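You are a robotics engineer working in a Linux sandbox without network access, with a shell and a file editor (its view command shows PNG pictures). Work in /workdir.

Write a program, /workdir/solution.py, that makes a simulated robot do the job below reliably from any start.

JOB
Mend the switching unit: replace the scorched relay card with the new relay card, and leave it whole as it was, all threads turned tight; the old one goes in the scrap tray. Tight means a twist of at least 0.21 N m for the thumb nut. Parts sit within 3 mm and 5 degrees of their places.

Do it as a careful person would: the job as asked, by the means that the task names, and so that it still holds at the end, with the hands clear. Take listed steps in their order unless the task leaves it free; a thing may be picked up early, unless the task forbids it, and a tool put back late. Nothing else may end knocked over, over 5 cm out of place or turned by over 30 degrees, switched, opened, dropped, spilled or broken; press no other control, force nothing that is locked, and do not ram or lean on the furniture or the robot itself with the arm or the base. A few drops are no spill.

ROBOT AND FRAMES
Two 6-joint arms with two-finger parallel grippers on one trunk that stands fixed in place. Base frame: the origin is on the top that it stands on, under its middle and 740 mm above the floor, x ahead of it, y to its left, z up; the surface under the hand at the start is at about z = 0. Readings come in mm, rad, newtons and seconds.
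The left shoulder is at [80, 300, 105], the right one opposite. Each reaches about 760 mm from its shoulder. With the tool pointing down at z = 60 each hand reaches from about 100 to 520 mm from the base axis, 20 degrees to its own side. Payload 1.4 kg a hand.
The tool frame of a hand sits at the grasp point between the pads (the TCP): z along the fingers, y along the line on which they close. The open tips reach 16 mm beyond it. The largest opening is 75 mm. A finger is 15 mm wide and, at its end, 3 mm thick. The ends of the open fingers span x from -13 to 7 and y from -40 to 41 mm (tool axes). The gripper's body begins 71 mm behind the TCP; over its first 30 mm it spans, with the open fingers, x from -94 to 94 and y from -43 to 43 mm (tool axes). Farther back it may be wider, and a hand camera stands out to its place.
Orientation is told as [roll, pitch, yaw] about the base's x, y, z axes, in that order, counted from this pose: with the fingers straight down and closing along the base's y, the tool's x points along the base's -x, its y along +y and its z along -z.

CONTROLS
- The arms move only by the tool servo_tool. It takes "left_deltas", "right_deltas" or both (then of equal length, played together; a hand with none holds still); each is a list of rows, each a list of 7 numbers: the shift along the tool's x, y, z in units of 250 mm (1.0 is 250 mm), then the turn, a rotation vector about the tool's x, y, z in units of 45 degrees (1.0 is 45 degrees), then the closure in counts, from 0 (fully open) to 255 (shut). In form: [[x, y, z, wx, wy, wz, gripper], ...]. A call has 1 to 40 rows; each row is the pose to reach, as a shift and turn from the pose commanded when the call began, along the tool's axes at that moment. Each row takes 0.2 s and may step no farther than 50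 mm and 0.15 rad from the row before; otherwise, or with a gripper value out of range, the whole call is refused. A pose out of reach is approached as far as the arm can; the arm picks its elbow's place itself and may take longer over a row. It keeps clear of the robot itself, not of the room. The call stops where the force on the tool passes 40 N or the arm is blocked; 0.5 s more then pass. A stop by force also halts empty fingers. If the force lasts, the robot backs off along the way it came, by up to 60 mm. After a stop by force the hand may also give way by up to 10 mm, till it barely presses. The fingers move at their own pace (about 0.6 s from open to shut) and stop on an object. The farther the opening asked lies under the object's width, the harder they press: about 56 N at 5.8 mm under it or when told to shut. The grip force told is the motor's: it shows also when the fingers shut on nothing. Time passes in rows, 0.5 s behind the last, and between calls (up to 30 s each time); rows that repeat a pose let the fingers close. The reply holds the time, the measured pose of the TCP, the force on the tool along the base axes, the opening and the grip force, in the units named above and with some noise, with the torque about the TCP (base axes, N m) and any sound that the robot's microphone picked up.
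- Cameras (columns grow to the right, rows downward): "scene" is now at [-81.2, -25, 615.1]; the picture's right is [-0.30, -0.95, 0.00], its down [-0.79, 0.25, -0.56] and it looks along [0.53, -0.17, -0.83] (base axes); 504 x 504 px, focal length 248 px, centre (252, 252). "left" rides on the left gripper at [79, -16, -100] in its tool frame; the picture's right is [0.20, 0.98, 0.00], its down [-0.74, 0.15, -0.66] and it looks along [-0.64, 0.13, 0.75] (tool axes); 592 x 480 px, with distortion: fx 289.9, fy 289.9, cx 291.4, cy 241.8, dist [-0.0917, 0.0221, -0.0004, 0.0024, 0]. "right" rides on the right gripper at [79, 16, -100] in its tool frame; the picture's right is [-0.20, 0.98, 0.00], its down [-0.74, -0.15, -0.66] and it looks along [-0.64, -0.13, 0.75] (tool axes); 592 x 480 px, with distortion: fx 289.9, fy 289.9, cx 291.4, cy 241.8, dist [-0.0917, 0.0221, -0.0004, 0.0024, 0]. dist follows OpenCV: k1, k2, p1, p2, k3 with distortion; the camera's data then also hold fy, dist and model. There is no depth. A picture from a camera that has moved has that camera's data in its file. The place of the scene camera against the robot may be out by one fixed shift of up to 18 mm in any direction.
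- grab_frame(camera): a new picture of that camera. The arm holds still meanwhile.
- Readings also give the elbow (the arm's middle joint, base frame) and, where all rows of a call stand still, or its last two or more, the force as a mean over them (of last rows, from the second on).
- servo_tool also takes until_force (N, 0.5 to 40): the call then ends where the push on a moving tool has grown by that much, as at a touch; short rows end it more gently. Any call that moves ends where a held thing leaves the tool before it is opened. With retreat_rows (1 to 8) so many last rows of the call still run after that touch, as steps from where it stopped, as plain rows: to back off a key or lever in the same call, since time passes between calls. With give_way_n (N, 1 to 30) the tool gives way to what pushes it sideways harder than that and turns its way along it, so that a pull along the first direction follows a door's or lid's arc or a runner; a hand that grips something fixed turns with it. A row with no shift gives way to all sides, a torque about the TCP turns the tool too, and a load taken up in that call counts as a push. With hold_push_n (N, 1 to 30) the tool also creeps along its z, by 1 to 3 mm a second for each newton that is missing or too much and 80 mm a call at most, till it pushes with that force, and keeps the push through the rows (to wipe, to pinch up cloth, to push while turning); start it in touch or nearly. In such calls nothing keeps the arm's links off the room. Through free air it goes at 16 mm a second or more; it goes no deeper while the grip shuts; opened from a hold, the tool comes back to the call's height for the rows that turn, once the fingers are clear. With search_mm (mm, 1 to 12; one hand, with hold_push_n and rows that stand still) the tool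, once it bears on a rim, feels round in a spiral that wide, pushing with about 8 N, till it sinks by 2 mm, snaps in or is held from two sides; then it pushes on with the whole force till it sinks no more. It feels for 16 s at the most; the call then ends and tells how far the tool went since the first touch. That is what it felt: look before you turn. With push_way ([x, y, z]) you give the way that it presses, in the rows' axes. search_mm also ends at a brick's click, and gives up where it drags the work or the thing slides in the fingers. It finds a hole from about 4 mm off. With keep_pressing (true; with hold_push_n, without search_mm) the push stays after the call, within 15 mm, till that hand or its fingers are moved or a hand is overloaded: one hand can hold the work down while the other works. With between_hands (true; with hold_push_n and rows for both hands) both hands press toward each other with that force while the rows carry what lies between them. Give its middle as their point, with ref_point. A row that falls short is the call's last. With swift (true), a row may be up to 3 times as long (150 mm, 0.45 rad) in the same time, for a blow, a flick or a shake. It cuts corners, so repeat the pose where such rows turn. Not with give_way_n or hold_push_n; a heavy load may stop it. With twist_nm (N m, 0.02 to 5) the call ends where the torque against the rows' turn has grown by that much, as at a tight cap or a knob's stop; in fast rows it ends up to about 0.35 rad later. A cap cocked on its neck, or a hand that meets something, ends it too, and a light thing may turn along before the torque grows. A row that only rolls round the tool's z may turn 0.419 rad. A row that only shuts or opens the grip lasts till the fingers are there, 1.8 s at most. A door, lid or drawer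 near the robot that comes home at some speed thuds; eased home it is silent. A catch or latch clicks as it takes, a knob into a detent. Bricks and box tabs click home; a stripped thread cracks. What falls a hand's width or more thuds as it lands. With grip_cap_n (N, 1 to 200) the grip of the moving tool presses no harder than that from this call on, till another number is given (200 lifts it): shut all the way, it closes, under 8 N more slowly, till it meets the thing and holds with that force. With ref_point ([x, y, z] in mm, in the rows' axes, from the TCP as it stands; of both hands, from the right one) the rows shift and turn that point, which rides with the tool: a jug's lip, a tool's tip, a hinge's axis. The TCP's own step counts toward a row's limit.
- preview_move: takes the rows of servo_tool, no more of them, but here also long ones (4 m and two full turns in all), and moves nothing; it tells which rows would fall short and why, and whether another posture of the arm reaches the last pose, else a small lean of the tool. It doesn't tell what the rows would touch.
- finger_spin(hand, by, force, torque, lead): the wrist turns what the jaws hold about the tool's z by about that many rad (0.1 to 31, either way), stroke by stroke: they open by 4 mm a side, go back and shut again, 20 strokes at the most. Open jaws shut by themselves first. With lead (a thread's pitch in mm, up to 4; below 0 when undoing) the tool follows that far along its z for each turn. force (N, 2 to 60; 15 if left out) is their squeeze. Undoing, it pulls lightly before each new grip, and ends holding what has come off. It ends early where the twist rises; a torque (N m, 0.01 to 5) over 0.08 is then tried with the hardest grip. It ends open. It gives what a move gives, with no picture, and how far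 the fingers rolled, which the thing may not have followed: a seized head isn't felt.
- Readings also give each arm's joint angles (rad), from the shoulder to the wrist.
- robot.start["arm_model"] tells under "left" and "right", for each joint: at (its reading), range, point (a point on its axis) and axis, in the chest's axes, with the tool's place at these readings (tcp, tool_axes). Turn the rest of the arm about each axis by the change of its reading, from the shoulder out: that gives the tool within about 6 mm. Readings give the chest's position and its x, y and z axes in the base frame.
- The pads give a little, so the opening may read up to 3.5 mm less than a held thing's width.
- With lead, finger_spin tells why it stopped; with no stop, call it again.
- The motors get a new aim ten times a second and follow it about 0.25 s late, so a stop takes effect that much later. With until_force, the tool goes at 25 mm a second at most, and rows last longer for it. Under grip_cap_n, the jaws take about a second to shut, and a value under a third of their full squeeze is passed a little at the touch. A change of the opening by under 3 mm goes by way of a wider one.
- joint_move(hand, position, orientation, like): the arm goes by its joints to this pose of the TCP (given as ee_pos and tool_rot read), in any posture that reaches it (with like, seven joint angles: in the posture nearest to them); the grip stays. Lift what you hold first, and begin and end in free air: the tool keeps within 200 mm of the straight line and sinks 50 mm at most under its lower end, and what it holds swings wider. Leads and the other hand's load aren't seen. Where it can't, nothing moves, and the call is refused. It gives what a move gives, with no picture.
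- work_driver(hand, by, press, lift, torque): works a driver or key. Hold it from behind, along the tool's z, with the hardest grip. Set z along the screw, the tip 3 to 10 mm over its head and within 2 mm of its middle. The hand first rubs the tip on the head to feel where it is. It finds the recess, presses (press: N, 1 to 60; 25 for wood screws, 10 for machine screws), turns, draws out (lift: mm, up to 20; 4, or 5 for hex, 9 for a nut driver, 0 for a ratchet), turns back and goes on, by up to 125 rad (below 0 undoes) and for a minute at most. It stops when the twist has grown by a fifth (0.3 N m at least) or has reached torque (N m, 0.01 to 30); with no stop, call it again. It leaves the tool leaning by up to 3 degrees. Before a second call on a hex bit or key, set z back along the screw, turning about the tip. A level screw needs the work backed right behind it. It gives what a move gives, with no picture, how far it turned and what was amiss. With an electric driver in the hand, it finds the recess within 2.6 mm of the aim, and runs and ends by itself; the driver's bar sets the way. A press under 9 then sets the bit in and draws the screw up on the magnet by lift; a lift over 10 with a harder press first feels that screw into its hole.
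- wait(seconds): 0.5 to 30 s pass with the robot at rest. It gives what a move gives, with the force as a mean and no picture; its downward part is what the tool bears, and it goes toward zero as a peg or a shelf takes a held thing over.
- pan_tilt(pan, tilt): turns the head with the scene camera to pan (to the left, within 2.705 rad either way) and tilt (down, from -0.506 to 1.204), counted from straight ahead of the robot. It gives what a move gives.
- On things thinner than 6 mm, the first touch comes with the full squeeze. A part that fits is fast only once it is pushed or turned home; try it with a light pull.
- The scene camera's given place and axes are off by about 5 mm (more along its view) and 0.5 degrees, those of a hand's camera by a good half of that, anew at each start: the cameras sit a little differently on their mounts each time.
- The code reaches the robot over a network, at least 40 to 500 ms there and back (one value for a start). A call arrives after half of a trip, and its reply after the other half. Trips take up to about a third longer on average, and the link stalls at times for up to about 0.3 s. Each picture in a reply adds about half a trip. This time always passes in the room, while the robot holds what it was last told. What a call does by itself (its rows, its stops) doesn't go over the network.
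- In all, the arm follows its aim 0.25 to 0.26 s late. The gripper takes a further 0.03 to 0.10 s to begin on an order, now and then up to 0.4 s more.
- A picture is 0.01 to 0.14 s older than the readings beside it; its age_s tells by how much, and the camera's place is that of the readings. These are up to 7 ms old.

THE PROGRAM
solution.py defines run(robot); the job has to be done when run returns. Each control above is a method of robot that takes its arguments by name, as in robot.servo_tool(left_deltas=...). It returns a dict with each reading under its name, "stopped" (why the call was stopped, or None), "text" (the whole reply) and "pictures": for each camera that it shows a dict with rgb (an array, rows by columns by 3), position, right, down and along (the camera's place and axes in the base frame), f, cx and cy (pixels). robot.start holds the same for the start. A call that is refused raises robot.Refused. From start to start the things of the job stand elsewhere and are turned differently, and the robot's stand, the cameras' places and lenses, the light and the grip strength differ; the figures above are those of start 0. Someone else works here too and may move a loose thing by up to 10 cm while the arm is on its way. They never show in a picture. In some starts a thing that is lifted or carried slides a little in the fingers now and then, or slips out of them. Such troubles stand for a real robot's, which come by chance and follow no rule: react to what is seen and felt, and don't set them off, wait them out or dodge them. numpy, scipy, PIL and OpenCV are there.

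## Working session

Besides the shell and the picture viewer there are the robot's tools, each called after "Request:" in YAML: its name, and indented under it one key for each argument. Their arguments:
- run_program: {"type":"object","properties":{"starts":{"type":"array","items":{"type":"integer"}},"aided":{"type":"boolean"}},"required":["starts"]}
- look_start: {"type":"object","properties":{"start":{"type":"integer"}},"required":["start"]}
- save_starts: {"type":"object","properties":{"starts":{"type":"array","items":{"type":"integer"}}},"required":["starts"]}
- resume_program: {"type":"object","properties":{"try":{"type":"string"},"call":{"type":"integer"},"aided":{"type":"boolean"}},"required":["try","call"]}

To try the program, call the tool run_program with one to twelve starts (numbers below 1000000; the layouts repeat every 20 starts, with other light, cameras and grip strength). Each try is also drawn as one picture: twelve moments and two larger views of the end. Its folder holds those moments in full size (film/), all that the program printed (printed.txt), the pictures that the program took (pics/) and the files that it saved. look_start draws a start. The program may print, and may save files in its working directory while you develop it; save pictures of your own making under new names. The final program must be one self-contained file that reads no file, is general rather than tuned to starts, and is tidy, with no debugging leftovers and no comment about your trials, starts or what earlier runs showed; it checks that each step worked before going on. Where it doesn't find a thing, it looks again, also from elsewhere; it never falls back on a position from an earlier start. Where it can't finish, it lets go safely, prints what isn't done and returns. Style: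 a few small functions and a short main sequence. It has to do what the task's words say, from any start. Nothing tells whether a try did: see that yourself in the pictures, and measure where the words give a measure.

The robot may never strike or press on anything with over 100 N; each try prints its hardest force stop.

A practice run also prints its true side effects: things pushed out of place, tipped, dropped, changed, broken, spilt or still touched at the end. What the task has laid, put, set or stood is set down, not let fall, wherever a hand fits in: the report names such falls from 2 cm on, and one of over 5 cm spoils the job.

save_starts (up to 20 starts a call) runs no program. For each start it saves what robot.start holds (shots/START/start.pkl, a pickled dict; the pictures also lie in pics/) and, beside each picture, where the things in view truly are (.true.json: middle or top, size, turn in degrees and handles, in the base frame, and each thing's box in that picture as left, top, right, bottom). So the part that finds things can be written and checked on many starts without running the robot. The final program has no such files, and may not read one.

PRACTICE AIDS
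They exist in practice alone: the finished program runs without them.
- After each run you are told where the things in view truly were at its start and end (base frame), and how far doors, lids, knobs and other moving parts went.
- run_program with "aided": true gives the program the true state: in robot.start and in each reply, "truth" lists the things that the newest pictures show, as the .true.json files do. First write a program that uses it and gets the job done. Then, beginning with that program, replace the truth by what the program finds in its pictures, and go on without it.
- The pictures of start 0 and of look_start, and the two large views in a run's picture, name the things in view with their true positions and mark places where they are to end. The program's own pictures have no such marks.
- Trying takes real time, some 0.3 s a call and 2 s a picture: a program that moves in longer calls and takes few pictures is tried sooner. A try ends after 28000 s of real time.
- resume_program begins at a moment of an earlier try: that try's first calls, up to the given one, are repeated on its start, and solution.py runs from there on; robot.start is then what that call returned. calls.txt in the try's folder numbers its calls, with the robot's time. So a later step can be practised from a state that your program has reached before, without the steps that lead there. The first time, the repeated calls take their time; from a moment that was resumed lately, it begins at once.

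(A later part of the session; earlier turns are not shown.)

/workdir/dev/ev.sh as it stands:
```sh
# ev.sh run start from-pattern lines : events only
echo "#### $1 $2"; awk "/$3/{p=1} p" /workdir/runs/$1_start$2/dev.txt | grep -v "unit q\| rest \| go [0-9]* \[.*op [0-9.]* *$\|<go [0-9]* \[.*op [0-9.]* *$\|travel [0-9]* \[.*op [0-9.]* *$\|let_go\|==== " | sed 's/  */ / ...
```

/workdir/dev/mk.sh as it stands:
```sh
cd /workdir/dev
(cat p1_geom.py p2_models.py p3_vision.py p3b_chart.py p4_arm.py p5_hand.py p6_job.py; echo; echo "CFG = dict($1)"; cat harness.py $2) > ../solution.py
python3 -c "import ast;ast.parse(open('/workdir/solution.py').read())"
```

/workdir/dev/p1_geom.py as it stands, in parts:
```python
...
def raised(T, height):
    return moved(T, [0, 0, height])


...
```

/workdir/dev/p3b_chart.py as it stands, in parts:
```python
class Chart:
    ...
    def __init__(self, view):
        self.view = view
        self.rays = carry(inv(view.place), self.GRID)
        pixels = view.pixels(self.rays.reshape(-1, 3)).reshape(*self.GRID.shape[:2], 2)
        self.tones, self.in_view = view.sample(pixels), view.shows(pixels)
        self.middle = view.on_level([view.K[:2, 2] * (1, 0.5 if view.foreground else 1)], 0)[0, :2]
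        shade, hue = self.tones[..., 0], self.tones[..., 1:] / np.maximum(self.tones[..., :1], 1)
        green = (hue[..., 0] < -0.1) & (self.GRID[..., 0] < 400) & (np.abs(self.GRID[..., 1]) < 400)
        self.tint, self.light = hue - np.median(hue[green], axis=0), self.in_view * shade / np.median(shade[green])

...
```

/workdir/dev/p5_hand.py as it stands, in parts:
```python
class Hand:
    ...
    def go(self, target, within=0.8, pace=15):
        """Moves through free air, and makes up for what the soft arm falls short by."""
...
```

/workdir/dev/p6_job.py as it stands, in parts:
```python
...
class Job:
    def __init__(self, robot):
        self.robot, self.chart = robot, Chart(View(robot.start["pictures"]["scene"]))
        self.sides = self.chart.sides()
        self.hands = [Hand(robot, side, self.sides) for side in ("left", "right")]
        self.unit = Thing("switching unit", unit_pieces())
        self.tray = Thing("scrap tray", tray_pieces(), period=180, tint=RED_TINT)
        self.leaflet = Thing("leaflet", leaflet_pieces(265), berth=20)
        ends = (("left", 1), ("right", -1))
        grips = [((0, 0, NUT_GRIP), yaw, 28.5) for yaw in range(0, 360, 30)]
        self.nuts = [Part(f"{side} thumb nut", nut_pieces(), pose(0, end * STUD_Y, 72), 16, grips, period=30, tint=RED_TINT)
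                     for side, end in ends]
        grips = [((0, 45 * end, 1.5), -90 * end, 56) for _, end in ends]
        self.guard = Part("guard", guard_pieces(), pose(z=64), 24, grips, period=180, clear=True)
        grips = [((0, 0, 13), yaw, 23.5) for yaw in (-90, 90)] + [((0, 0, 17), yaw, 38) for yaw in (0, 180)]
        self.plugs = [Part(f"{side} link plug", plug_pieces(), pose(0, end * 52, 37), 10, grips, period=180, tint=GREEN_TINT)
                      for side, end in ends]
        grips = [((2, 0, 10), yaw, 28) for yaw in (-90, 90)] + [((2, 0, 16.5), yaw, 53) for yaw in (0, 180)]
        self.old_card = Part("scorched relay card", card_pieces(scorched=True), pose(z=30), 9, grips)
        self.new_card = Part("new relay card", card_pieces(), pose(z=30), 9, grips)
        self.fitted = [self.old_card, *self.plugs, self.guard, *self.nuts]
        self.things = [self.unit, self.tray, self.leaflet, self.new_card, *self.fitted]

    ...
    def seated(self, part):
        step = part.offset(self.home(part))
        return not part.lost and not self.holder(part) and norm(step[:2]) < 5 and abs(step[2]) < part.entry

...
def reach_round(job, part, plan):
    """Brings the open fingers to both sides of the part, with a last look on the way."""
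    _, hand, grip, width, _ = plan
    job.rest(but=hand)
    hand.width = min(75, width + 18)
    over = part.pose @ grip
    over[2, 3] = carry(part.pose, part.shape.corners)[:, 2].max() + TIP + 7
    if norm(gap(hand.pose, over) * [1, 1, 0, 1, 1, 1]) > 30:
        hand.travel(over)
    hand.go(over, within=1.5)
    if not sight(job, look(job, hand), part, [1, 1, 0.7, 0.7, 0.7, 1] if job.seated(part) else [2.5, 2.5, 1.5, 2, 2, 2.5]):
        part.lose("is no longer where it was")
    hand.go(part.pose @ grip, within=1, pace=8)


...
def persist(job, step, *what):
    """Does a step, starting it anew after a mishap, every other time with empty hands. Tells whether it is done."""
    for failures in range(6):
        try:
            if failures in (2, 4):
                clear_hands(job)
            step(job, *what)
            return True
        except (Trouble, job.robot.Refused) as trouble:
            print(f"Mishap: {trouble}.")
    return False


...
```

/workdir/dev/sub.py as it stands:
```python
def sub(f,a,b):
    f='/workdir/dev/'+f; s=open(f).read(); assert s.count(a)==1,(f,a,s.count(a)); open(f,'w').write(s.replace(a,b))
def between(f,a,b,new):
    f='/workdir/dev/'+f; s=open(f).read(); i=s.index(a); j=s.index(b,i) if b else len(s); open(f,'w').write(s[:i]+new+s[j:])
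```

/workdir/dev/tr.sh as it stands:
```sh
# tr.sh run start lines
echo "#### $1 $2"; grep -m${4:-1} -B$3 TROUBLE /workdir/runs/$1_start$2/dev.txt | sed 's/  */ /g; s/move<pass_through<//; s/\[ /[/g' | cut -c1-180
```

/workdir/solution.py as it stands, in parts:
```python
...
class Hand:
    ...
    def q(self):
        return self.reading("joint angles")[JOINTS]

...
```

```bash
cd /workdir/dev && sed -i "s/^    out=''/    out=''; choose_spot(job,job.guard)/" t22.py
(python3 t22.py 19:100 19:101 19:102 19:103 19:104 19:105 19:106 19:107 19:108 19:109 > /tmp/a.txt &  python3 t22.py 19:110 19:111 20:112 20:113 20:114 20:115 20:116 20:117 20:118 20:119 > /tmp/b.txt; wait); cat /tmp/a.txt /tmp/b.txt
```

```text
100  | 228,72,0 c2 l0 | 378,-192,0 c3 r0 | 150,-96,0 c7 l14 | 366,-48,0 c5 r14 | 228,-276,0 c9 r0 | c2 r0 w28 | c8 l14 w28 | c17 l14 w53 || 5 9 7 2 3 22s
101  | 228,204,0 c6 l0 | 330,-168,0 c2 r0 | 216,36,0 c2 l0 | 282,192,0 c2 l0 | 396,-168,0 c3 r0 | c13 r14 w28 | c6 l14 w28 | c23 l0 w28 || 2 3 2 6 2 18s
102  | 234,204,1 c6 l0 | 342,-144,1 c2 r0 | 234,36,1 c2 l0 | 288,216,1 c2 l0 | 408,-144,1 c5 r14 | c12 r14 w28 | c6 l14 w28 | c206 l14 w28 || 2 5 2 6 2 17s
103  | 276,132,0 c2 l0 | 276,-48,0 c2 r0 | 204,36,0 c2 l0 | 276,72,0 c2 l0 | 276,12,0 c6 r14 | c11 r26 w28 | c15 l14 w53 | c7 l14 w28 || 2 6 2 2 2 17s
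104  | 246,72,0 c2 l0 | 270,-288,0 c7 r0 | 144,-96,0 c7 l14 | 324,84,0 c5 l14 | 336,-324,180 c6 r0 | c15 r0 w53 | c6 l14 w28 | c14 l14 w28 || 5 6 7 2 7 22s
105  | 234,60,0 c2 r0 | 354,-204,0 c6 r0 | 438,-372,0 c4 r0 | 312,72,0 c5 l14 | 348,-144,0 c3 r0 | c4 r0 w28 | c25 l14 w53 | c48 l14 w53 || 5 3 4 2 6 23s
106  | 252,240,0 c5 l0 | 252,-96,30 c3 r0 | 252,72,0 c2 l0 | 306,240,0 c2 l0 | 318,-120,0 c6 r14 | c11 r26 w28 | c5 l0 w28 | c6 l0 w28 || 2 6 2 5 3 20s
107  | 264,300,0 c5 l0 | 228,-48,0 c2 l0 | 222,120,0 c4 l0 | 228,360,0 c8 l0 | 288,-60,0 c7 r14 | c12 r26 w28 | c10 l0 w28 | c4 l0 w28 || 8 7 4 5 2 22s
108  | 228,372,0 c7 l0 | 228,-60,0 c4 l0 | 222,108,0 c4 l0 | 420,312,0 c2 l0 | 288,-72,0 c7 r14 | c13 r26 w28 | c15 l0 w53 | c17 l0 w53 || 2 7 4 7 3 20s
109  | 228,192,0 c6 l0 | 216,-156,0 c4 r0 | 186,12,0 c2 r0 | 300,180,0 c2 l0 | 306,-168,0 c2 r0 | c9 r14 w28 | c9 l0 w28 | c9 l0 w28 || 2 2 2 6 4 18s
110  | 228,216,0 c7 l0 | 366,-132,0 c2 r0 | 216,48,0 c2 l0 | 282,228,0 c2 l0 | 432,-120,0 c5 r14 | c10 r14 w28 | c11 l0 w53 | c4 l0 w28 || 2 5 2 7 2 18s
111  | 318,204,60 c5 l0 | 342,-192,0 c6 r0 | 126,-96,0 c42 l14 | 342,-120,0 c5 r14 | 336,-252,0 c3 r0 | c5 r0 w28 | c11 l14 w28 | c9 l14 w28 || 5 3 33 5 6 40s
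112  | 246,120,0 c2 l0 | 240,-204,0 c5 r0 | 240,-48,0 c2 r0 | 300,132,0 c5 l14 | 372,-228,0 c2 r0 | c12 r14 w28 | c8 l14 w28 | c100 l14 w53 || 5 2 2 2 5 19s
113  | 234,180,0 c4 l0 | 240,-156,0 c2 r0 | 234,12,0 c2 l0 | 234,252,0 c7 l0 | 300,-180,0 c5 r14 | c6 r14 w28 | c8 l14 w28 | c134 l0 w53 || 7 5 2 4 2 19s
114  | 246,228,0 c6 l0 | 240,-120,0 c2 r0 | 168,60,0 c3 l0 | 330,-132,0 c7 r14 | 288,-108,0 c5 r14 | c19 r14 w28 | c3 l0 w28 | c12 l0 w53 || 7 5 3 6 2 23s
115  | 240,240,0 c7 l0 | 354,-120,0 c2 r0 | 234,72,0 c2 l0 | 294,240,0 c2 l0 | 420,-108,0 c6 r14 | c16 r26 w28 | c11 l0 w53 | c4 l0 w28 || 2 6 2 7 2 20s
116  | 240,180,0 c4 l0 | 240,-156,0 c2 r0 | 234,12,0 c2 l0 | 240,252,0 c7 l0 | 300,-180,0 c5 r14 | c7 r14 w28 | c5 l14 w28 | c12 l14 w28 || 7 5 2 4 2 18s
117  | 234,120,0 c2 l0 | 234,-204,0 c6 r0 | 234,-48,0 c2 r0 | 288,132,0 c5 l14 | 426,-240,0 c2 r0 | c6 r14 w28 | c7 l14 w28 | c11 l14 w28 || 5 2 2 2 6 20s
118  | 222,144,-1 c3 l0 | 222,-192,-1 c6 r0 | 174,-24,-1 c2 l0 | 216,216,-1 c8 l0 | 396,-96,-1 c5 r14 | c2 r0 w28 | c7 l14 w28 | c16 l14 w53 || 8 5 2 3 6 18s
119  | 222,120,0 c2 l0 | 228,-240,0 c8 r0 | 174,-60,0 c3 r0 | 288,108,0 c5 l14 | 294,-240,0 c2 r0 | c2 r0 w28 | c16 l14 w53 | c8 l14 w28 || 5 2 3 2 8 18s
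```

```bash
cd /workdir/dev && python3 - <<'EOF'
from sub import *
sub('p3b_chart.py','else 1)], 0)[0, :2]','else 1)], 0)[0, :2].clip((60, -600), (570, 600))')
sub('p6_job.py','for failures in range(6):','for failures in range(8):')
sub('p6_job.py','if failures in (2, 4):','if failures in (2, 4, 6):')
EOF
sh mk.sh ""
```

```text
(no output)
```

Request:
run_program:
  starts: [124,126,129,130,132,133,134,135,136,137,138,139]
  aided: true

```text
start 124: the program ran to its end; ended at 1054 s after 580 calls; force stops 0; side effects: none; picture: runs/023_start124/film.png
truly, at the start (base frame, mm): relay card middle [296.0, 238.0, 13.0], turned 103.0 degrees; clear guard middle [238.0, -92.0, 68.0], turned -90.0 degrees; link plug middle [238.0, -40.0, 50.0], turned -90.0 degrees; thumb nut middle [238.0, 6.0, 79.0], turned -90.0 degrees; link plug middle [238.0, -144.0, 50.0], turned -90.0 degrees; thumb nut middle [238.0, -190.0, 79.0], turned -90.0 degrees; scorched relay card middle [238.0, -92.0, 41.0], turned -90.0 degrees; scrap tray top [191.0, -411.0, 4.0], turned -92.0 degrees; scrap tray middle [191.0, -411.0, 15.0], turned -92.0 degrees; leaflet middle [448.0, -72.0, 133.0], turned -100.0 degrees
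truly, at the end (base frame, mm): relay card middle [238.0, -92.0, 41.0], turned -90.0 degrees; clear guard middle [239.0, -91.0, 67.0], turned -90.0 degrees; link plug middle [238.0, -40.0, 50.0], turned -90.0 degrees; thumb nut middle [238.0, 6.0, 79.0], turned 40.0 degrees; link plug middle [238.0, -144.0, 50.0], turned -90.0 degrees; thumb nut middle [238.0, -190.0, 79.0], turned -168.0 degrees; scorched relay card middle [189.0, -411.0, 15.0], turned -92.0 degrees; scrap tray top [191.0, -411.0, 4.0], turned -92.0 degrees; scrap tray middle [191.0, -411.0, 15.0], turned -92.0 degrees; leaflet middle [448.0, -72.0, 133.0], turned -100.0 degrees
Mishap: the guard is no longer where it was.
The switching unit is mended.
calls 580 pics 116 real 870 cpu 83 last step 16

start 126: the program ran to its end; ended at 1012 s after 555 calls; force stops 0; side effects: none; picture: runs/023_start126/film.png
truly, at the start (base frame, mm): relay card middle [266.0, 337.0, 13.0], turned 109.0 degrees; clear guard middle [338.0, 58.0, 68.0], turned -90.0 degrees; link plug middle [338.0, 110.0, 50.0], turned -90.0 degrees; thumb nut middle [338.0, 156.0, 79.0], turned -90.0 degrees; link plug middle [338.0, 6.0, 50.0], turned -90.0 degrees; thumb nut middle [338.0, -40.0, 79.0], turned -90.0 degrees; scorched relay card middle [338.0, 58.0, 41.0], turned -90.0 degrees; scrap tray top [357.0, -264.0, 4.0], turned -96.0 degrees; scrap tray middle [357.0, -264.0, 15.0], turned -96.0 degrees; leaflet middle [602.0, 38.0, 133.0], turned -90.0 degrees
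truly, at the end (base frame, mm): relay card middle [339.0, 57.0, 41.0], turned -90.0 degrees; clear guard middle [338.0, 58.0, 67.0], turned -90.0 degrees; link plug middle [338.0, 110.0, 50.0], turned -90.0 degrees; thumb nut middle [338.0, 156.0, 79.0], turned 11.0 degrees; link plug middle [338.0, 6.0, 50.0], turned -90.0 degrees; thumb nut middle [338.0, -40.0, 79.0], turned 40.0 degrees; scorched relay card middle [358.0, -263.0, 15.0], turned -96.0 degrees; scrap tray top [357.0, -264.0, 4.0], turned -96.0 degrees; scrap tray middle [357.0, -264.0, 15.0], turned -96.0 degrees
The switching unit is mended.
calls 555 pics 110 real 816 cpu 68 last step 16

start 129: the program ran to its end; ended at 956 s after 552 calls; force stops 0; side effects: none; picture: runs/023_start129/film.png
truly, at the start (base frame, mm): relay card middle [242.0, 345.0, 14.0], turned 73.0 degrees; clear guard middle [288.0, 8.0, 68.0], turned -90.0 degrees; link plug middle [288.0, 60.0, 50.0], turned -90.0 degrees; thumb nut middle [288.0, 106.0, 79.0], turned -90.0 degrees; link plug middle [288.0, -44.0, 50.0], turned -90.0 degrees; thumb nut middle [288.0, -90.0, 79.0], turned -90.0 degrees; scorched relay card middle [288.0, 8.0, 41.0], turned -90.0 degrees; scrap tray top [256.0, -299.0, 4.0], turned -110.0 degrees; scrap tray middle [256.0, -299.0, 15.0], turned -110.0 degrees; leaflet middle [503.0, 46.0, 133.0], turned -97.0 degrees
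truly, at the end (base frame, mm): relay card middle [287.0, 8.0, 41.0], turned -90.0 degrees; clear guard middle [288.0, 7.0, 67.0], turned -90.0 degrees; link plug middle [288.0, 60.0, 50.0], turned -90.0 degrees; thumb nut middle [288.0, 106.0, 79.0], turned 27.0 degrees; link plug middle [288.0, -44.0, 50.0], turned -90.0 degrees; thumb nut middle [288.0, -90.0, 79.0], turned 12.0 degrees; scorched relay card middle [256.0, -300.0, 15.0], turned -110.0 degrees; scrap tray top [256.0, -299.0, 4.0], turned -110.0 degrees; scrap tray middle [256.0, -299.0, 15.0], turned -110.0 degrees; leaflet middle [503.0, 46.0, 133.0], turned -97.0 degrees
The switching unit is mended.
calls 552 pics 110 real 800 cpu 69 last step 16

start 130: the program ran to its end; ended at 1206 s after 593 calls; force stops 0; side effects: none; picture: runs/023_start130/film.png
truly, at the start (base frame, mm): relay card middle [414.0, 264.0, 11.0], turned 44.0 degrees; clear guard middle [338.0, 58.0, 68.0], turned -90.0 degrees; link plug middle [338.0, 110.0, 50.0], turned -90.0 degrees; thumb nut middle [338.0, 156.0, 79.0], turned -90.0 degrees; link plug middle [338.0, 6.0, 50.0], turned -90.0 degrees; thumb nut middle [338.0, -40.0, 79.0], turned -90.0 degrees; scorched relay card middle [338.0, 58.0, 41.0], turned -90.0 degrees; scrap tray top [245.0, -184.0, 4.0], turned -92.0 degrees; scrap tray middle [245.0, -184.0, 15.0], turned -92.0 degrees; leaflet middle [606.0, 74.0, 133.0], turned -88.0 degrees
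truly, at the end (base frame, mm): relay card middle [338.0, 58.0, 41.0], turned -90.0 degrees; clear guard middle [338.0, 59.0, 67.0], turned -90.0 degrees; link plug middle [338.0, 110.0, 50.0], turned -90.0 degrees; thumb nut middle [338.0, 156.0, 79.0], turned 11.0 degrees; link plug middle [338.0, 6.0, 50.0], turned -90.0 degrees; thumb nut middle [338.0, -40.0, 79.0], turned -168.0 degrees; scorched relay card middle [245.0, -186.0, 15.0], turned -92.0 degrees; scrap tray top [245.0, -184.0, 4.0], turned -92.0 degrees; scrap tray middle [245.0, -184.0, 15.0], turned -92.0 degrees
Mishap: the guard slipped out of the fingers.
The switching unit is mended.
calls 593 pics 117 real 924 cpu 78 last step 16

start 132: the program ran to its end; ended at 1184 s after 577 calls; force stops 0; side effects: none; picture: runs/023_start132/film.png
truly, at the start (base frame, mm): relay card middle [330.0, 309.0, 17.0], turned 151.0 degrees; clear guard middle [338.0, -42.0, 68.0], turned -90.0 degrees; link plug middle [338.0, 10.0, 50.0], turned -90.0 degrees; thumb nut middle [338.0, 56.0, 79.0], turned -90.0 degrees; link plug middle [338.0, -94.0, 50.0], turned -90.0 degrees; thumb nut middle [338.0, -140.0, 79.0], turned -90.0 degrees; scorched relay card middle [338.0, -42.0, 41.0], turned -90.0 degrees; scrap tray top [259.0, -326.0, 4.0], turned -73.0 degrees; scrap tray middle [259.0, -326.0, 15.0], turned -73.0 degrees; leaflet middle [574.0, -87.0, 133.0], turned -87.0 degrees
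truly, at the end (base frame, mm): relay card middle [338.0, -42.0, 41.0], turned -90.0 degrees; clear guard middle [339.0, -42.0, 67.0], turned -90.0 degrees; link plug middle [338.0, 10.0, 50.0], turned -90.0 degrees; thumb nut middle [338.0, 56.0, 79.0], turned 29.0 degrees; link plug middle [338.0, -94.0, 50.0], turned -90.0 degrees; thumb nut middle [338.0, -140.0, 79.0], turned 11.0 degrees; scorched relay card middle [259.0, -327.0, 15.0], turned -73.0 degrees; scrap tray top [259.0, -326.0, 4.0], turned -73.0 degrees; scrap tray middle [259.0, -326.0, 15.0], turned -73.0 degrees
The switching unit is mended.
calls 577 pics 114 real 921 cpu 91 last step 16

start 133: the program ran to its end; ended at 1072 s after 586 calls; force stops 0; side effects: none; picture: runs/023_start133/film.png
truly, at the start (base frame, mm): relay card middle [277.0, 339.0, 17.0], turned 153.0 degrees; clear guard middle [338.0, 8.0, 68.0], turned -90.0 degrees; link plug middle [338.0, 60.0, 50.0], turned -90.0 degrees; thumb nut middle [338.0, 106.0, 79.0], turned -90.0 degrees; link plug middle [338.0, -44.0, 50.0], turned -90.0 degrees; thumb nut middle [338.0, -90.0, 79.0], turned -90.0 degrees; scorched relay card middle [338.0, 8.0, 41.0], turned -90.0 degrees; scrap tray top [404.0, -255.0, 4.0], turned -83.0 degrees; scrap tray middle [404.0, -255.0, 15.0], turned -83.0 degrees; leaflet middle [610.0, -33.0, 133.0], turned -96.0 degrees
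truly, at the end (base frame, mm): relay card middle [339.0, 8.0, 41.0], turned -90.0 degrees; clear guard middle [338.0, 9.0, 67.0], turned -90.0 degrees; link plug middle [338.0, 60.0, 50.0], turned -90.0 degrees; thumb nut middle [338.0, 106.0, 79.0], turned 12.0 degrees; link plug middle [338.0, -44.0, 50.0], turned -90.0 degrees; thumb nut middle [338.0, -90.0, 79.0], turned -11.0 degrees; scorched relay card middle [404.0, -256.0, 15.0], turned -84.0 degrees; scrap tray top [404.0, -255.0, 4.0], turned -83.0 degrees; scrap tray middle [404.0, -255.0, 15.0], turned -83.0 degrees
Mishap: the guard slipped out of the fingers.
The switching unit is mended.
calls 586 pics 124 real 880 cpu 96 last step 16

start 134: the program ran to its end; ended at 1088 s after 560 calls; force stops 0; side effects: none; picture: runs/023_start134/film.png
truly, at the start (base frame, mm): relay card middle [350.0, 271.0, 17.0], turned -9.0 degrees; clear guard middle [288.0, 58.0, 68.0], turned -90.0 degrees; link plug middle [288.0, 110.0, 50.0], turned -90.0 degrees; thumb nut middle [288.0, 156.0, 79.0], turned -90.0 degrees; link plug middle [288.0, 6.0, 50.0], turned -90.0 degrees; thumb nut middle [288.0, -40.0, 79.0], turned -90.0 degrees; scorched relay card middle [288.0, 58.0, 41.0], turned -90.0 degrees; scrap tray top [220.0, -243.0, 4.0], turned -95.0 degrees; scrap tray middle [220.0, -243.0, 15.0], turned -95.0 degrees; leaflet middle [509.0, -3.0, 133.0], turned -89.0 degrees
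truly, at the end (base frame, mm): relay card middle [288.0, 58.0, 41.0], turned -90.0 degrees; clear guard middle [289.0, 57.0, 67.0], turned -90.0 degrees; link plug middle [288.0, 110.0, 50.0], turned -90.0 degrees; thumb nut middle [288.0, 156.0, 79.0], turned 8.0 degrees; link plug middle [288.0, 6.0, 50.0], turned -90.0 degrees; thumb nut middle [288.0, -40.0, 79.0], turned -19.0 degrees; scorched relay card middle [222.0, -244.0, 15.0], turned -96.0 degrees; scrap tray top [220.0, -243.0, 4.0], turned -95.0 degrees; scrap tray middle [220.0, -243.0, 15.0], turned -95.0 degrees; leaflet middle [509.0, -3.0, 133.0], turned -89.0 degrees
The switching unit is mended.
calls 560 pics 110 real 821 cpu 71 last step 16

start 135: the program ran to its end; ended at 905 s after 532 calls; force stops 0; side effects: none; picture: runs/023_start135/film.png
truly, at the start (base frame, mm): relay card middle [392.0, 357.0, 18.0], turned -166.0 degrees; clear guard middle [338.0, 58.0, 68.0], turned -90.0 degrees; link plug middle [338.0, 110.0, 50.0], turned -90.0 degrees; thumb nut middle [338.0, 156.0, 79.0], turned -90.0 degrees; link plug middle [338.0, 6.0, 50.0], turned -90.0 degrees; thumb nut middle [338.0, -40.0, 79.0], turned -90.0 degrees; scorched relay card middle [338.0, 58.0, 41.0], turned -90.0 degrees; scrap tray top [211.0, -208.0, 4.0], turned -93.0 degrees; scrap tray middle [211.0, -208.0, 15.0], turned -93.0 degrees; leaflet middle [571.0, 67.0, 133.0], turned -73.0 degrees
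truly, at the end (base frame, mm): relay card middle [338.0, 58.0, 41.0], turned -90.0 degrees; clear guard middle [339.0, 59.0, 67.0], turned -90.0 degrees; link plug middle [338.0, 110.0, 50.0], turned -90.0 degrees; thumb nut middle [338.0, 156.0, 79.0], turned 10.0 degrees; link plug middle [338.0, 6.0, 50.0], turned -90.0 degrees; thumb nut middle [338.0, -40.0, 79.0], turned -81.0 degrees; scorched relay card middle [210.0, -206.0, 15.0], turned -94.0 degrees; scrap tray top [211.0, -208.0, 4.0], turned -93.0 degrees; scrap tray middle [211.0, -208.0, 15.0], turned -93.0 degrees
The switching unit is mended.
calls 532 pics 103 real 747 cpu 70 last step 16

start 136: the program ran to its end; ended at 939 s after 578 calls; force stops 0; side effects: none; picture: runs/023_start136/film.png
truly, at the start (base frame, mm): relay card middle [363.0, 220.0, 20.0], turned 97.0 degrees; clear guard middle [338.0, 8.0, 68.0], turned -90.0 degrees; link plug middle [338.0, 60.0, 50.0], turned -90.0 degrees; thumb nut middle [338.0, 106.0, 79.0], turned -90.0 degrees; link plug middle [338.0, -44.0, 50.0], turned -90.0 degrees; thumb nut middle [338.0, -90.0, 79.0], turned -90.0 degrees; scorched relay card middle [338.0, 8.0, 41.0], turned -90.0 degrees; scrap tray top [276.0, -307.0, 4.0], turned -94.0 degrees; scrap tray middle [276.0, -307.0, 15.0], turned -94.0 degrees; leaflet middle [591.0, -100.0, 133.0], turned -81.0 degrees
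truly, at the end (base frame, mm): relay card middle [338.0, 8.0, 41.0], turned -90.0 degrees; clear guard middle [339.0, 7.0, 67.0], turned -90.0 degrees; link plug middle [338.0, 60.0, 50.0], turned -90.0 degrees; thumb nut middle [338.0, 106.0, 79.0], turned 26.0 degrees; link plug middle [338.0, -44.0, 50.0], turned -90.0 degrees; thumb nut middle [338.0, -90.0, 79.0], turned 12.0 degrees; scorched relay card middle [275.0, -308.0, 15.0], turned -95.0 degrees; scrap tray top [276.0, -307.0, 4.0], turned -94.0 degrees; scrap tray middle [276.0, -307.0, 15.0], turned -94.0 degrees; leaflet middle [591.0, -100.0, 133.0], turned -81.0 degrees
The switching unit is mended.
calls 578 pics 114 real 851 cpu 96 last step 16

start 137: the program ran to its end; ended at 959 s after 551 calls; force stops 0; side effects: none; picture: runs/023_start137/film.png
truly, at the start (base frame, mm): relay card middle [420.0, 272.0, 11.0], turned 95.0 degrees; clear guard middle [338.0, -42.0, 68.0], turned -90.0 degrees; link plug middle [338.0, 10.0, 50.0], turned -90.0 degrees; thumb nut middle [338.0, 56.0, 79.0], turned -90.0 degrees; link plug middle [338.0, -94.0, 50.0], turned -90.0 degrees; thumb nut middle [338.0, -140.0, 79.0], turned -90.0 degrees; scorched relay card middle [338.0, -42.0, 41.0], turned -90.0 degrees; scrap tray top [292.0, -310.0, 4.0], turned -85.0 degrees; scrap tray middle [292.0, -310.0, 15.0], turned -85.0 degrees; leaflet middle [596.0, -39.0, 133.0], turned -94.0 degrees
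truly, at the end (base frame, mm): relay card middle [338.0, -42.0, 41.0], turned -90.0 degrees; clear guard middle [339.0, -43.0, 67.0], turned -90.0 degrees; link plug middle [338.0, 10.0, 50.0], turned -90.0 degrees; thumb nut middle [338.0, 56.0, 79.0], turned 26.0 degrees; link plug middle [338.0, -94.0, 50.0], turned -90.0 degrees; thumb nut middle [338.0, -140.0, 79.0], turned 10.0 degrees; scorched relay card middle [291.0, -308.0, 15.0], turned -86.0 degrees; scrap tray top [292.0, -310.0, 4.0], turned -85.0 degrees; scrap tray middle [292.0, -310.0, 15.0], turned -85.0 degrees
The switching unit is mended.
calls 551 pics 108 real 806 cpu 70 last step 16

start 138: the program ran to its end; ended at 1119 s after 528 calls; force stops 0; side effects: none; picture: runs/023_start138/film.png
truly, at the start (base frame, mm): relay card middle [330.0, 134.0, 13.0], turned -32.0 degrees; clear guard middle [288.0, -42.0, 68.0], turned -90.0 degrees; link plug middle [288.0, 10.0, 50.0], turned -90.0 degrees; thumb nut middle [288.0, 56.0, 79.0], turned -90.0 degrees; link plug middle [288.0, -94.0, 50.0], turned -90.0 degrees; thumb nut middle [288.0, -140.0, 79.0], turned -90.0 degrees; scorched relay card middle [288.0, -42.0, 41.0], turned -90.0 degrees; scrap tray top [300.0, -322.0, 4.0], turned -84.0 degrees; scrap tray middle [300.0, -322.0, 15.0], turned -84.0 degrees; leaflet middle [530.0, -123.0, 133.0], turned -92.0 degrees
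truly, at the end (base frame, mm): relay card middle [288.0, -42.0, 41.0], turned -90.0 degrees; clear guard middle [288.0, -43.0, 67.0], turned -90.0 degrees; link plug middle [288.0, 10.0, 50.0], turned -90.0 degrees; thumb nut middle [288.0, 56.0, 79.0], turned 36.0 degrees; link plug middle [288.0, -94.0, 50.0], turned -90.0 degrees; thumb nut middle [288.0, -140.0, 79.0], turned -111.0 degrees; scorched relay card middle [308.0, -329.0, 15.0], turned -84.0 degrees; scrap tray top [300.0, -328.0, 4.0], turned -84.0 degrees; scrap tray middle [300.0, -328.0, 15.0], turned -84.0 degrees; leaflet middle [530.0, -123.0, 133.0], turned -92.0 degrees
The switching unit is mended.
calls 528 pics 104 real 823 cpu 67 last step 16

start 139: the program ran to its end; ended at 1182 s after 559 calls; force stops 0; side effects: none; picture: runs/023_start139/film.png
truly, at the start (base frame, mm): relay card middle [363.0, 238.0, 13.0], turned -179.0 degrees; clear guard middle [288.0, -42.0, 68.0], turned -90.0 degrees; link plug middle [288.0, 10.0, 50.0], turned -90.0 degrees; thumb nut middle [288.0, 56.0, 79.0], turned -90.0 degrees; link plug middle [288.0, -94.0, 50.0], turned -90.0 degrees; thumb nut middle [288.0, -140.0, 79.0], turned -90.0 degrees; scorched relay card middle [288.0, -42.0, 41.0], turned -90.0 degrees; scrap tray top [389.0, -363.0, 4.0], turned -94.0 degrees; scrap tray middle [389.0, -363.0, 15.0], turned -94.0 degrees; leaflet middle [519.0, -34.0, 133.0], turned -98.0 degrees
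truly, at the end (base frame, mm): relay card middle [289.0, -42.0, 41.0], turned -90.0 degrees; clear guard middle [289.0, -43.0, 67.0], turned -90.0 degrees; link plug middle [288.0, 10.0, 50.0], turned -90.0 degrees; thumb nut middle [288.0, 56.0, 79.0], turned 38.0 degrees; link plug middle [288.0, -94.0, 50.0], turned -90.0 degrees; thumb nut middle [288.0, -140.0, 79.0], turned -7.0 degrees; scorched relay card middle [388.0, -365.0, 15.0], turned -94.0 degrees; scrap tray top [389.0, -363.0, 4.0], turned -94.0 degrees; scrap tray middle [389.0, -363.0, 15.0], turned -94.0 degrees; leaflet middle [519.0, -34.0, 133.0], turned -98.0 degrees
The switching unit is mended.
calls 559 pics 108 real 886 cpu 69 last step 16
```

```bash
cd /workdir/dev && sh tr.sh 023 130 8; sh tr.sh 023 133 8; sh tr.sh 021 124 8; sh ev.sh 023 138 "step 9" 40 | tail -28
```

```text
#### 023 130
175 t396 L go 2 [349.8 105.9 79.3 -0.3 0. -90.1] F [1.1, -0.5, 0.4] Mz 0.0 op 74.8 
176 t397 L go 1 [351.2 106.3 78.5 -0.2 -0.1 -89.7] F [-2.2, -0.9, 0.1] Mz 0.06 op 74.8 
177 t399 L jaws<take_hold<pick 1 [351.1 105.8 78.6 -0.1 -0.3 -89.7] F [1.2, -0.6, 0.6] Mz 0.0 op 55.6 
178 PIC 22 left look<take_hold<pick<lay_aside
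 guard q0.98 n225 [0. -0.6 62.9 -0.3 0.2 0.2] d [-0.1 -0.2 -0.4 -0. 0.1 0.2] err [1. -0.6 -1.1] true yaw 0.0 tilt 0
 unit q0.76 n351 innov [-0.3 -0.1 0.1 0.1 0. 0. ]
179 t402 L go 7 [352.9 107.4 108.9 -0.4 0. -89.7] F [1.2, -2.3, -0.5] Mz 0.03 op 55.6 
180 t405 L travel 6 [238.8 102.3 121.5 0.1 -0.5 -89.9] F [-0.2, 0.8, 0.8] Mz 0.01 op 0.0 stopped in row 6 (left hand): the held thing left the tool; the commanded pose is now the m
!!!! TROUBLE the guard slipped out of the fingers
#### 023 133
359 t656 R go 2 [215.9 -20.1 14.9 0.5 -0.1 89.3] F [-0.7, 0.8, 1.6] Mz -0.01 op 75.1 
360 t657 R jaws<take_hold<pick 1 [215.6 -19.6 14.9 0.6 -0.2 89.6] F [-0.5, 0.3, 2.1] Mz 0.02 op 55.2 
361 PIC 81 right look<take_hold<pick<put_in
 guard q0.99 n217 [-113.2 -1.3 -1.7 -0. 0.4 -0.4] d [-0.3 0.2 -0.9 -0.1 0.1 -0.3] err [0.8 0.7 -1.7] true yaw 0.0 tilt 0
 unit q0.97 n142 innov [0.4 -0.2 0.3 -0.1 -0.1 -0. ]
362 t660 R go 7 [214.3 -22.2 41.2 1. 0.8 89.6] F [-0.7, -0.7, -2.1] Mz 0.01 op 55.2 
363 t661 R go 2 [216.1 -19.3 48.8 0.5 -0.1 89.6] F [1.4, 3.9, -0.7] Mz 0.01 op 55.2 
364 t663 R travel 8 [278.5 -18. 124.4 -0.2 -1.2 89.9] F [3.3, 3.4, 1.7] Mz 0.05 op 0.0 stopped in row 8 (right hand): the held thing left the tool; the commanded pose is now the me
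!!!! TROUBLE the guard slipped out of the fingers
#### 021 124
178 t368 R go 7 [243.2 -146.4 108.3 0.2 -0. 90. ] F [-1.3, 0.1, -3.7] Mz -0.02 op 55.3 
179 t370 R travel 8 [138.7 -126.6 121. 0.2 -0.1 89.9] F [1.6, 0.6, -1.8] Mz 0.03 op 55.3 
180 t372 R go 5 [138.2 -131.3 56.6 0. -0.2 89.8] F [0.3, 0.7, 0.2] Mz -0.02 op 55.3 
181 PIC 23 right look<hover<set_down<lay_aside
 guard q0.98 n230 [-105.1 15. 41.2 0.1 -0.1 -0. ] d [0.1 0. -0.5 -0.1 -0. 0. ] err [0.8 1. -1.8] true yaw 0.0 tilt 0
 unit q0.99 n255 innov [0.2 -0.2 -0. 0.1 0. 0. ]
182 t374 R go 4 [138.3 -128.2 23.6 0.1 -0.4 89.8] F [0.6, 2.0, 3.3] Mz -0.02 op 55.7 
183 t375 R move<lower<set_down 8 [136.7 -128.6 23.9 0.2 -0.2 89.7] F [0.2, -0.4, 1.1] Mz 0.0 op 0.2 stopped in row 3 (right hand): the held thing left the tool; the commanded pose 
!!!! TROUBLE the guard slipped out of the fingers
231 t518 R jaws<take_hold<pick 1 [290.9 -47.3 53 -0.5 0.3 89.8] op 27.5 
232 PIC 41 right look<take_hold
 scorched relay card q0.94 n284 [0.5 -0.1 29.8 0.1 -0.2 0 ] d [0.3 -0.1 0.1 0.2 0.1 0 ] err [0.4 -0.2 -0.6] true yaw 0.0 tilt 0
235 PIC 42 right look<check_tray<scrap
 scorched relay card q0.77 n277 [14.1 -294.3 104.4 0.9 0.2 6.4] d [0 0.3 -0.4 0.5 0.3 0 ] err [-0.8 0.5 0 ] true yaw 7.0 tilt 1
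 scrap tray q0.84 n164 [11.7 -285.8 0.2 0 0 5.9] d [-2.2 8.9 0.2 0 0 -0.7] err [-0.3 0.2 0.2] true yaw 6.0 tilt 0
 scrap tray q0.00 n120 [13.6 -304 0.3 0 0 5.8] d [-1.5 0.6 0.3 0 0 -0.8] err [1.6 -18 0.3] true yaw 6.0 tilt 0
 scrap tray q0.85 n165 [11.7 -285.7 0.2 0 0 5.9] d [-1.1 -1 0.2 0 0 -0.7] err [-0.3 0.3 0.2] true yaw 6.0 tilt 0
 overlap 0.96
237 PIC 43 right look<hover<set_down<scrap
 scorched relay card q0.91 n324 [11.2 -284.3 45.6 0.3 -0.3 6.2] d [0 -0.1 0.2 -0.2 0 0 ] err [0.2 1.6 -0.8] true yaw 6.0 tilt 0
239 t535 R move<lower<set_down 7 [301.9 -333 26.9 -0.5 0.8 95.5] op 27.5 stopped in row 6 (right hand): the force on the tool changed by as much as was asked; the command
242 PIC 44 right look<set_down<scrap
 scorched relay card q0.94 n369 [18.7 -286.9 3.4 -0.3 -0.2 5.5] d [6.6 -0.9 -0.8 -0.3 -0.2 -0.3] err [-1.3 0.2 0 ] true yaw 6.0 tilt 0
244 PIC 45 right look<check_tray<scrap
 scrap tray q0.96 n186 [11.8 -285.6 -0.3 0 0 6.2] d [0.1 0.2 -0.5 0 0 0.3] err [-0.2 0.4 -0.3] true yaw 6.0 tilt 0
 scrap tray q0.96 n186 [11.8 -285.6 -0.3 0 0 6.2] d [-0.9 10.1 -0.5 0 0 0.3] err [-0.2 0.4 -0.3] true yaw 6.0 tilt 0
 scrap tray q0.95 n185 [11.8 -285.5 -0.3 0 0 6.1] d [1.1 -9.7 -0.5 0 0 0.3] err [-0.2 0.5 -0.3] true yaw 6.0 tilt 0
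 overlap 0.98
245 t549 R rest 23 [250.3 -430.6 172.6 0 -0.3 -33.7] op 43.3 
248 PIC 46 left look<close_look
 new relay card q0.82 n360 [42.9 176.3 1 1.2 -1.7 58.2] d [-2 -7.1 1 2.1 0.2 -0.9] err [1 -0.2 -0.4] true yaw 58.0 tilt 2
 new relay card q0.44 n190 [44.9 178 0 -0.6 -2.1 -123.1] d [0 -5.4 0 -1.5 1.6 -2.3] err [3.2 2.3 -1.4] true yaw 58.0 tilt 2
 plan new relay card 5.3 left [2 3.6 25.8 0 -14 -90 ] [288.3 -48 30 0 0 -0.1]
250 PIC 47 left look<reach_round
 new relay card q0.82 n326 [42.9 176.2 0.7 1.2 -1.8 58.2] d [0 -0.1 -0.2 0.1 -0.1 0 ] err [0.9 -0.3 -0.7] true yaw 58.0 tilt 2
254 t564 L jaws<take_hold<pick 1 [329.7 130.9 25.5 1.9 -12.8 -32.3] op 27.0 
255 PIC 48 left look<take_hold
```

```bash
cd /workdir/dev && cat > t30.py <<'EOF'
import re,glob,sys,collections,numpy as np
for f in [f for r in sys.argv[1:] for f in sorted(glob.glob('/workdir/runs/%s_*/dev.txt'%r))]:
    first=False
    for l in open(f):
        if l.startswith('===='): step=l.split()[2]
        if 'slipped' in l or 'DROP' in l: print(f.split('/')[3],step,l.strip())
        if 'PIC' in l: tag=l.split()[4].replace('look<','',1).split('<')[0]; pic=l.split()[2]; first=True; continue
        m=re.match(r'\s+(.*) q([\d.]+) n(\d+).* d \[(.*?)\]',l)
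        if m and first and tag in ('hover','line_up','check_tray','set_down') and 'tray' not in m.group(1):
            d=np.array(m.group(4).split(),float)
            if np.abs(d[:3]).max()>(4 if tag=='set_down' else 2) or np.abs(d[3:]).max()>4: print(f.split('/')[3],step,pic,tag,m.group(1),m.group(2),d)
        first=False
EOF
python3 t30.py 017 019 021 023; grep -A8 "^237 PIC" ../runs/023_start138/dev.txt | cut -c1-200
```

```text
017_start26 8 42 hover scorched relay card 0.90 [ 0.4  0.6 -3.7  0.9 -0.2 -0.3]
017_start28 4 17 hover right thumb nut 0.87 [-1.   1.3 -2.2  1.3  0.8 -0. ]
017_start31 5 23 hover guard 0.83 [ 0.1 -0.3 -5.1  1.8  3.4 -0.3]
017_start31 8 42 hover scorched relay card 0.92 [ 0.3 -1.3 -5.7 -4.1 -1.4  0.2]
017_start31 9 48 line_up new relay card 0.96 [ 0.1  0.6 -2.8  2.3 -0.2  0.1]
017_start34 4 18 hover right thumb nut 0.70 [ 0.5 -0.7 -3.2 -0.9 -1.6  0. ]
017_start7 12 !!!! TROUBLE the guard slipped out of the fingers
017_start7 12 80 line_up guard 0.83 [ 1.3 -0.1 -3.4 -0.   0.2 -0.1]
019_start106 12 76 line_up guard 0.81 [ 1.7 -0.5 -3.5 -0.4  0.3 -0.1]
019_start107 4 17 hover right thumb nut 0.88 [-2.  -1.2 -2.8 -0.5  0.9  0. ]
019_start111 4 17 hover right thumb nut 0.86 [ 0.7 -1.7 -2.8 -1.5 -0.9 -0. ]
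021_start124 6 !!!! TROUBLE the guard slipped out of the fingers
021_start125 4 12 hover left thumb nut 0.93 [-2.   1.2 -2.2  0.3  0.5  0. ]
023_start129 9 42 check_tray scorched relay card 0.90 [ 0.7  1.2 -4.4  3.9 -1.5  0.1]
023_start129 10 49 line_up new relay card 0.79 [ 0.1 -0.4 -4.4 -1.5 -0.1  0.2]
023_start130 6 !!!! TROUBLE the guard slipped out of the fingers
023_start130 13 86 line_up guard 0.88 [-0.2  0.4 -3.5  4.3  0.1 -0.3]
023_start132 4 12 hover left thumb nut 0.84 [-1.2 -1.9 -2.7 -0.9  0.5  0. ]
023_start133 13 !!!! TROUBLE the guard slipped out of the fingers
023_start136 10 51 hover new relay card 0.74 [ 0.2 -0.7 -3.9 -3.1 -0.1 -0.1]
237 PIC 43 right look<hover<set_down<scrap
     scorched relay card q0.91 n324 [  11.2 -284.3   45.6    0.3   -0.3    6.2] d [ 0.  -0.1  0.2 -0.2 -0.   0. ] err [ 0.2  1.6 -0.8] true yaw 6.0 tilt 0
     unit q0.86 n79 innov [ 0.1 -0.  -0.1 -0.   0.  -0. ]
238 t533 R move<pass_through<go 4 [ 302.8 -333.    33.7   -0.6    0.5   95.4] F [0.7, 0.3, 0.9] Mz -0.04 op 27.5  
239 t535 R move<lower<set_down 7 [ 301.9 -333.    26.9   -0.5    0.8   95.5] F [1.1, -0.3, -0.7] Mz 0.08 op 27.5  stopped in row 6 (right hand): the force on the tool changed by as much as was asked; 
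240 t536 R jaws<let_go<lower 1 [ 302.8 -334.    27.    -0.7    1.    95.4] F [-0.2, -0.7, 1.4] Mz 0.01 op 43.3  
241 t538 R move<pass_through<let_go 3 [ 302.3 -334.4   54.1   -0.4    1.    95.4] F [0.5, -1.4, -1.0] Mz 0.02 op 43.3  
242 PIC 44 right look<set_down<scrap
     unit q0.94 n74 innov [-0.   0.2  0.   0.1  0.   0. ]
```

```bash
cd /workdir/dev && python3 - <<'EOF'
from sub import *
sub('p6_job.py','((0, 45 * end, 1.5), -90 * end, 56)','((0, 45 * end, 0.7), -90 * end, 56)')
sub('p6_job.py','((2, 0, 10), yaw, 28)','((2, 0, 11), yaw, 28)')
sub('p6_job.py','''    hand.go(part.pose @ grip, within=1, pace=8)''','''    deeper = 3 * (part is job.guard and job.seated(part))  # the guard is thin, and on its pillars there is room under it
    hand.go(raised(part.pose @ grip, -deeper), within=1, pace=8)''')
EOF
sh mk.sh "anydrop=[(6,13)]"
```

```text
(no output)
```

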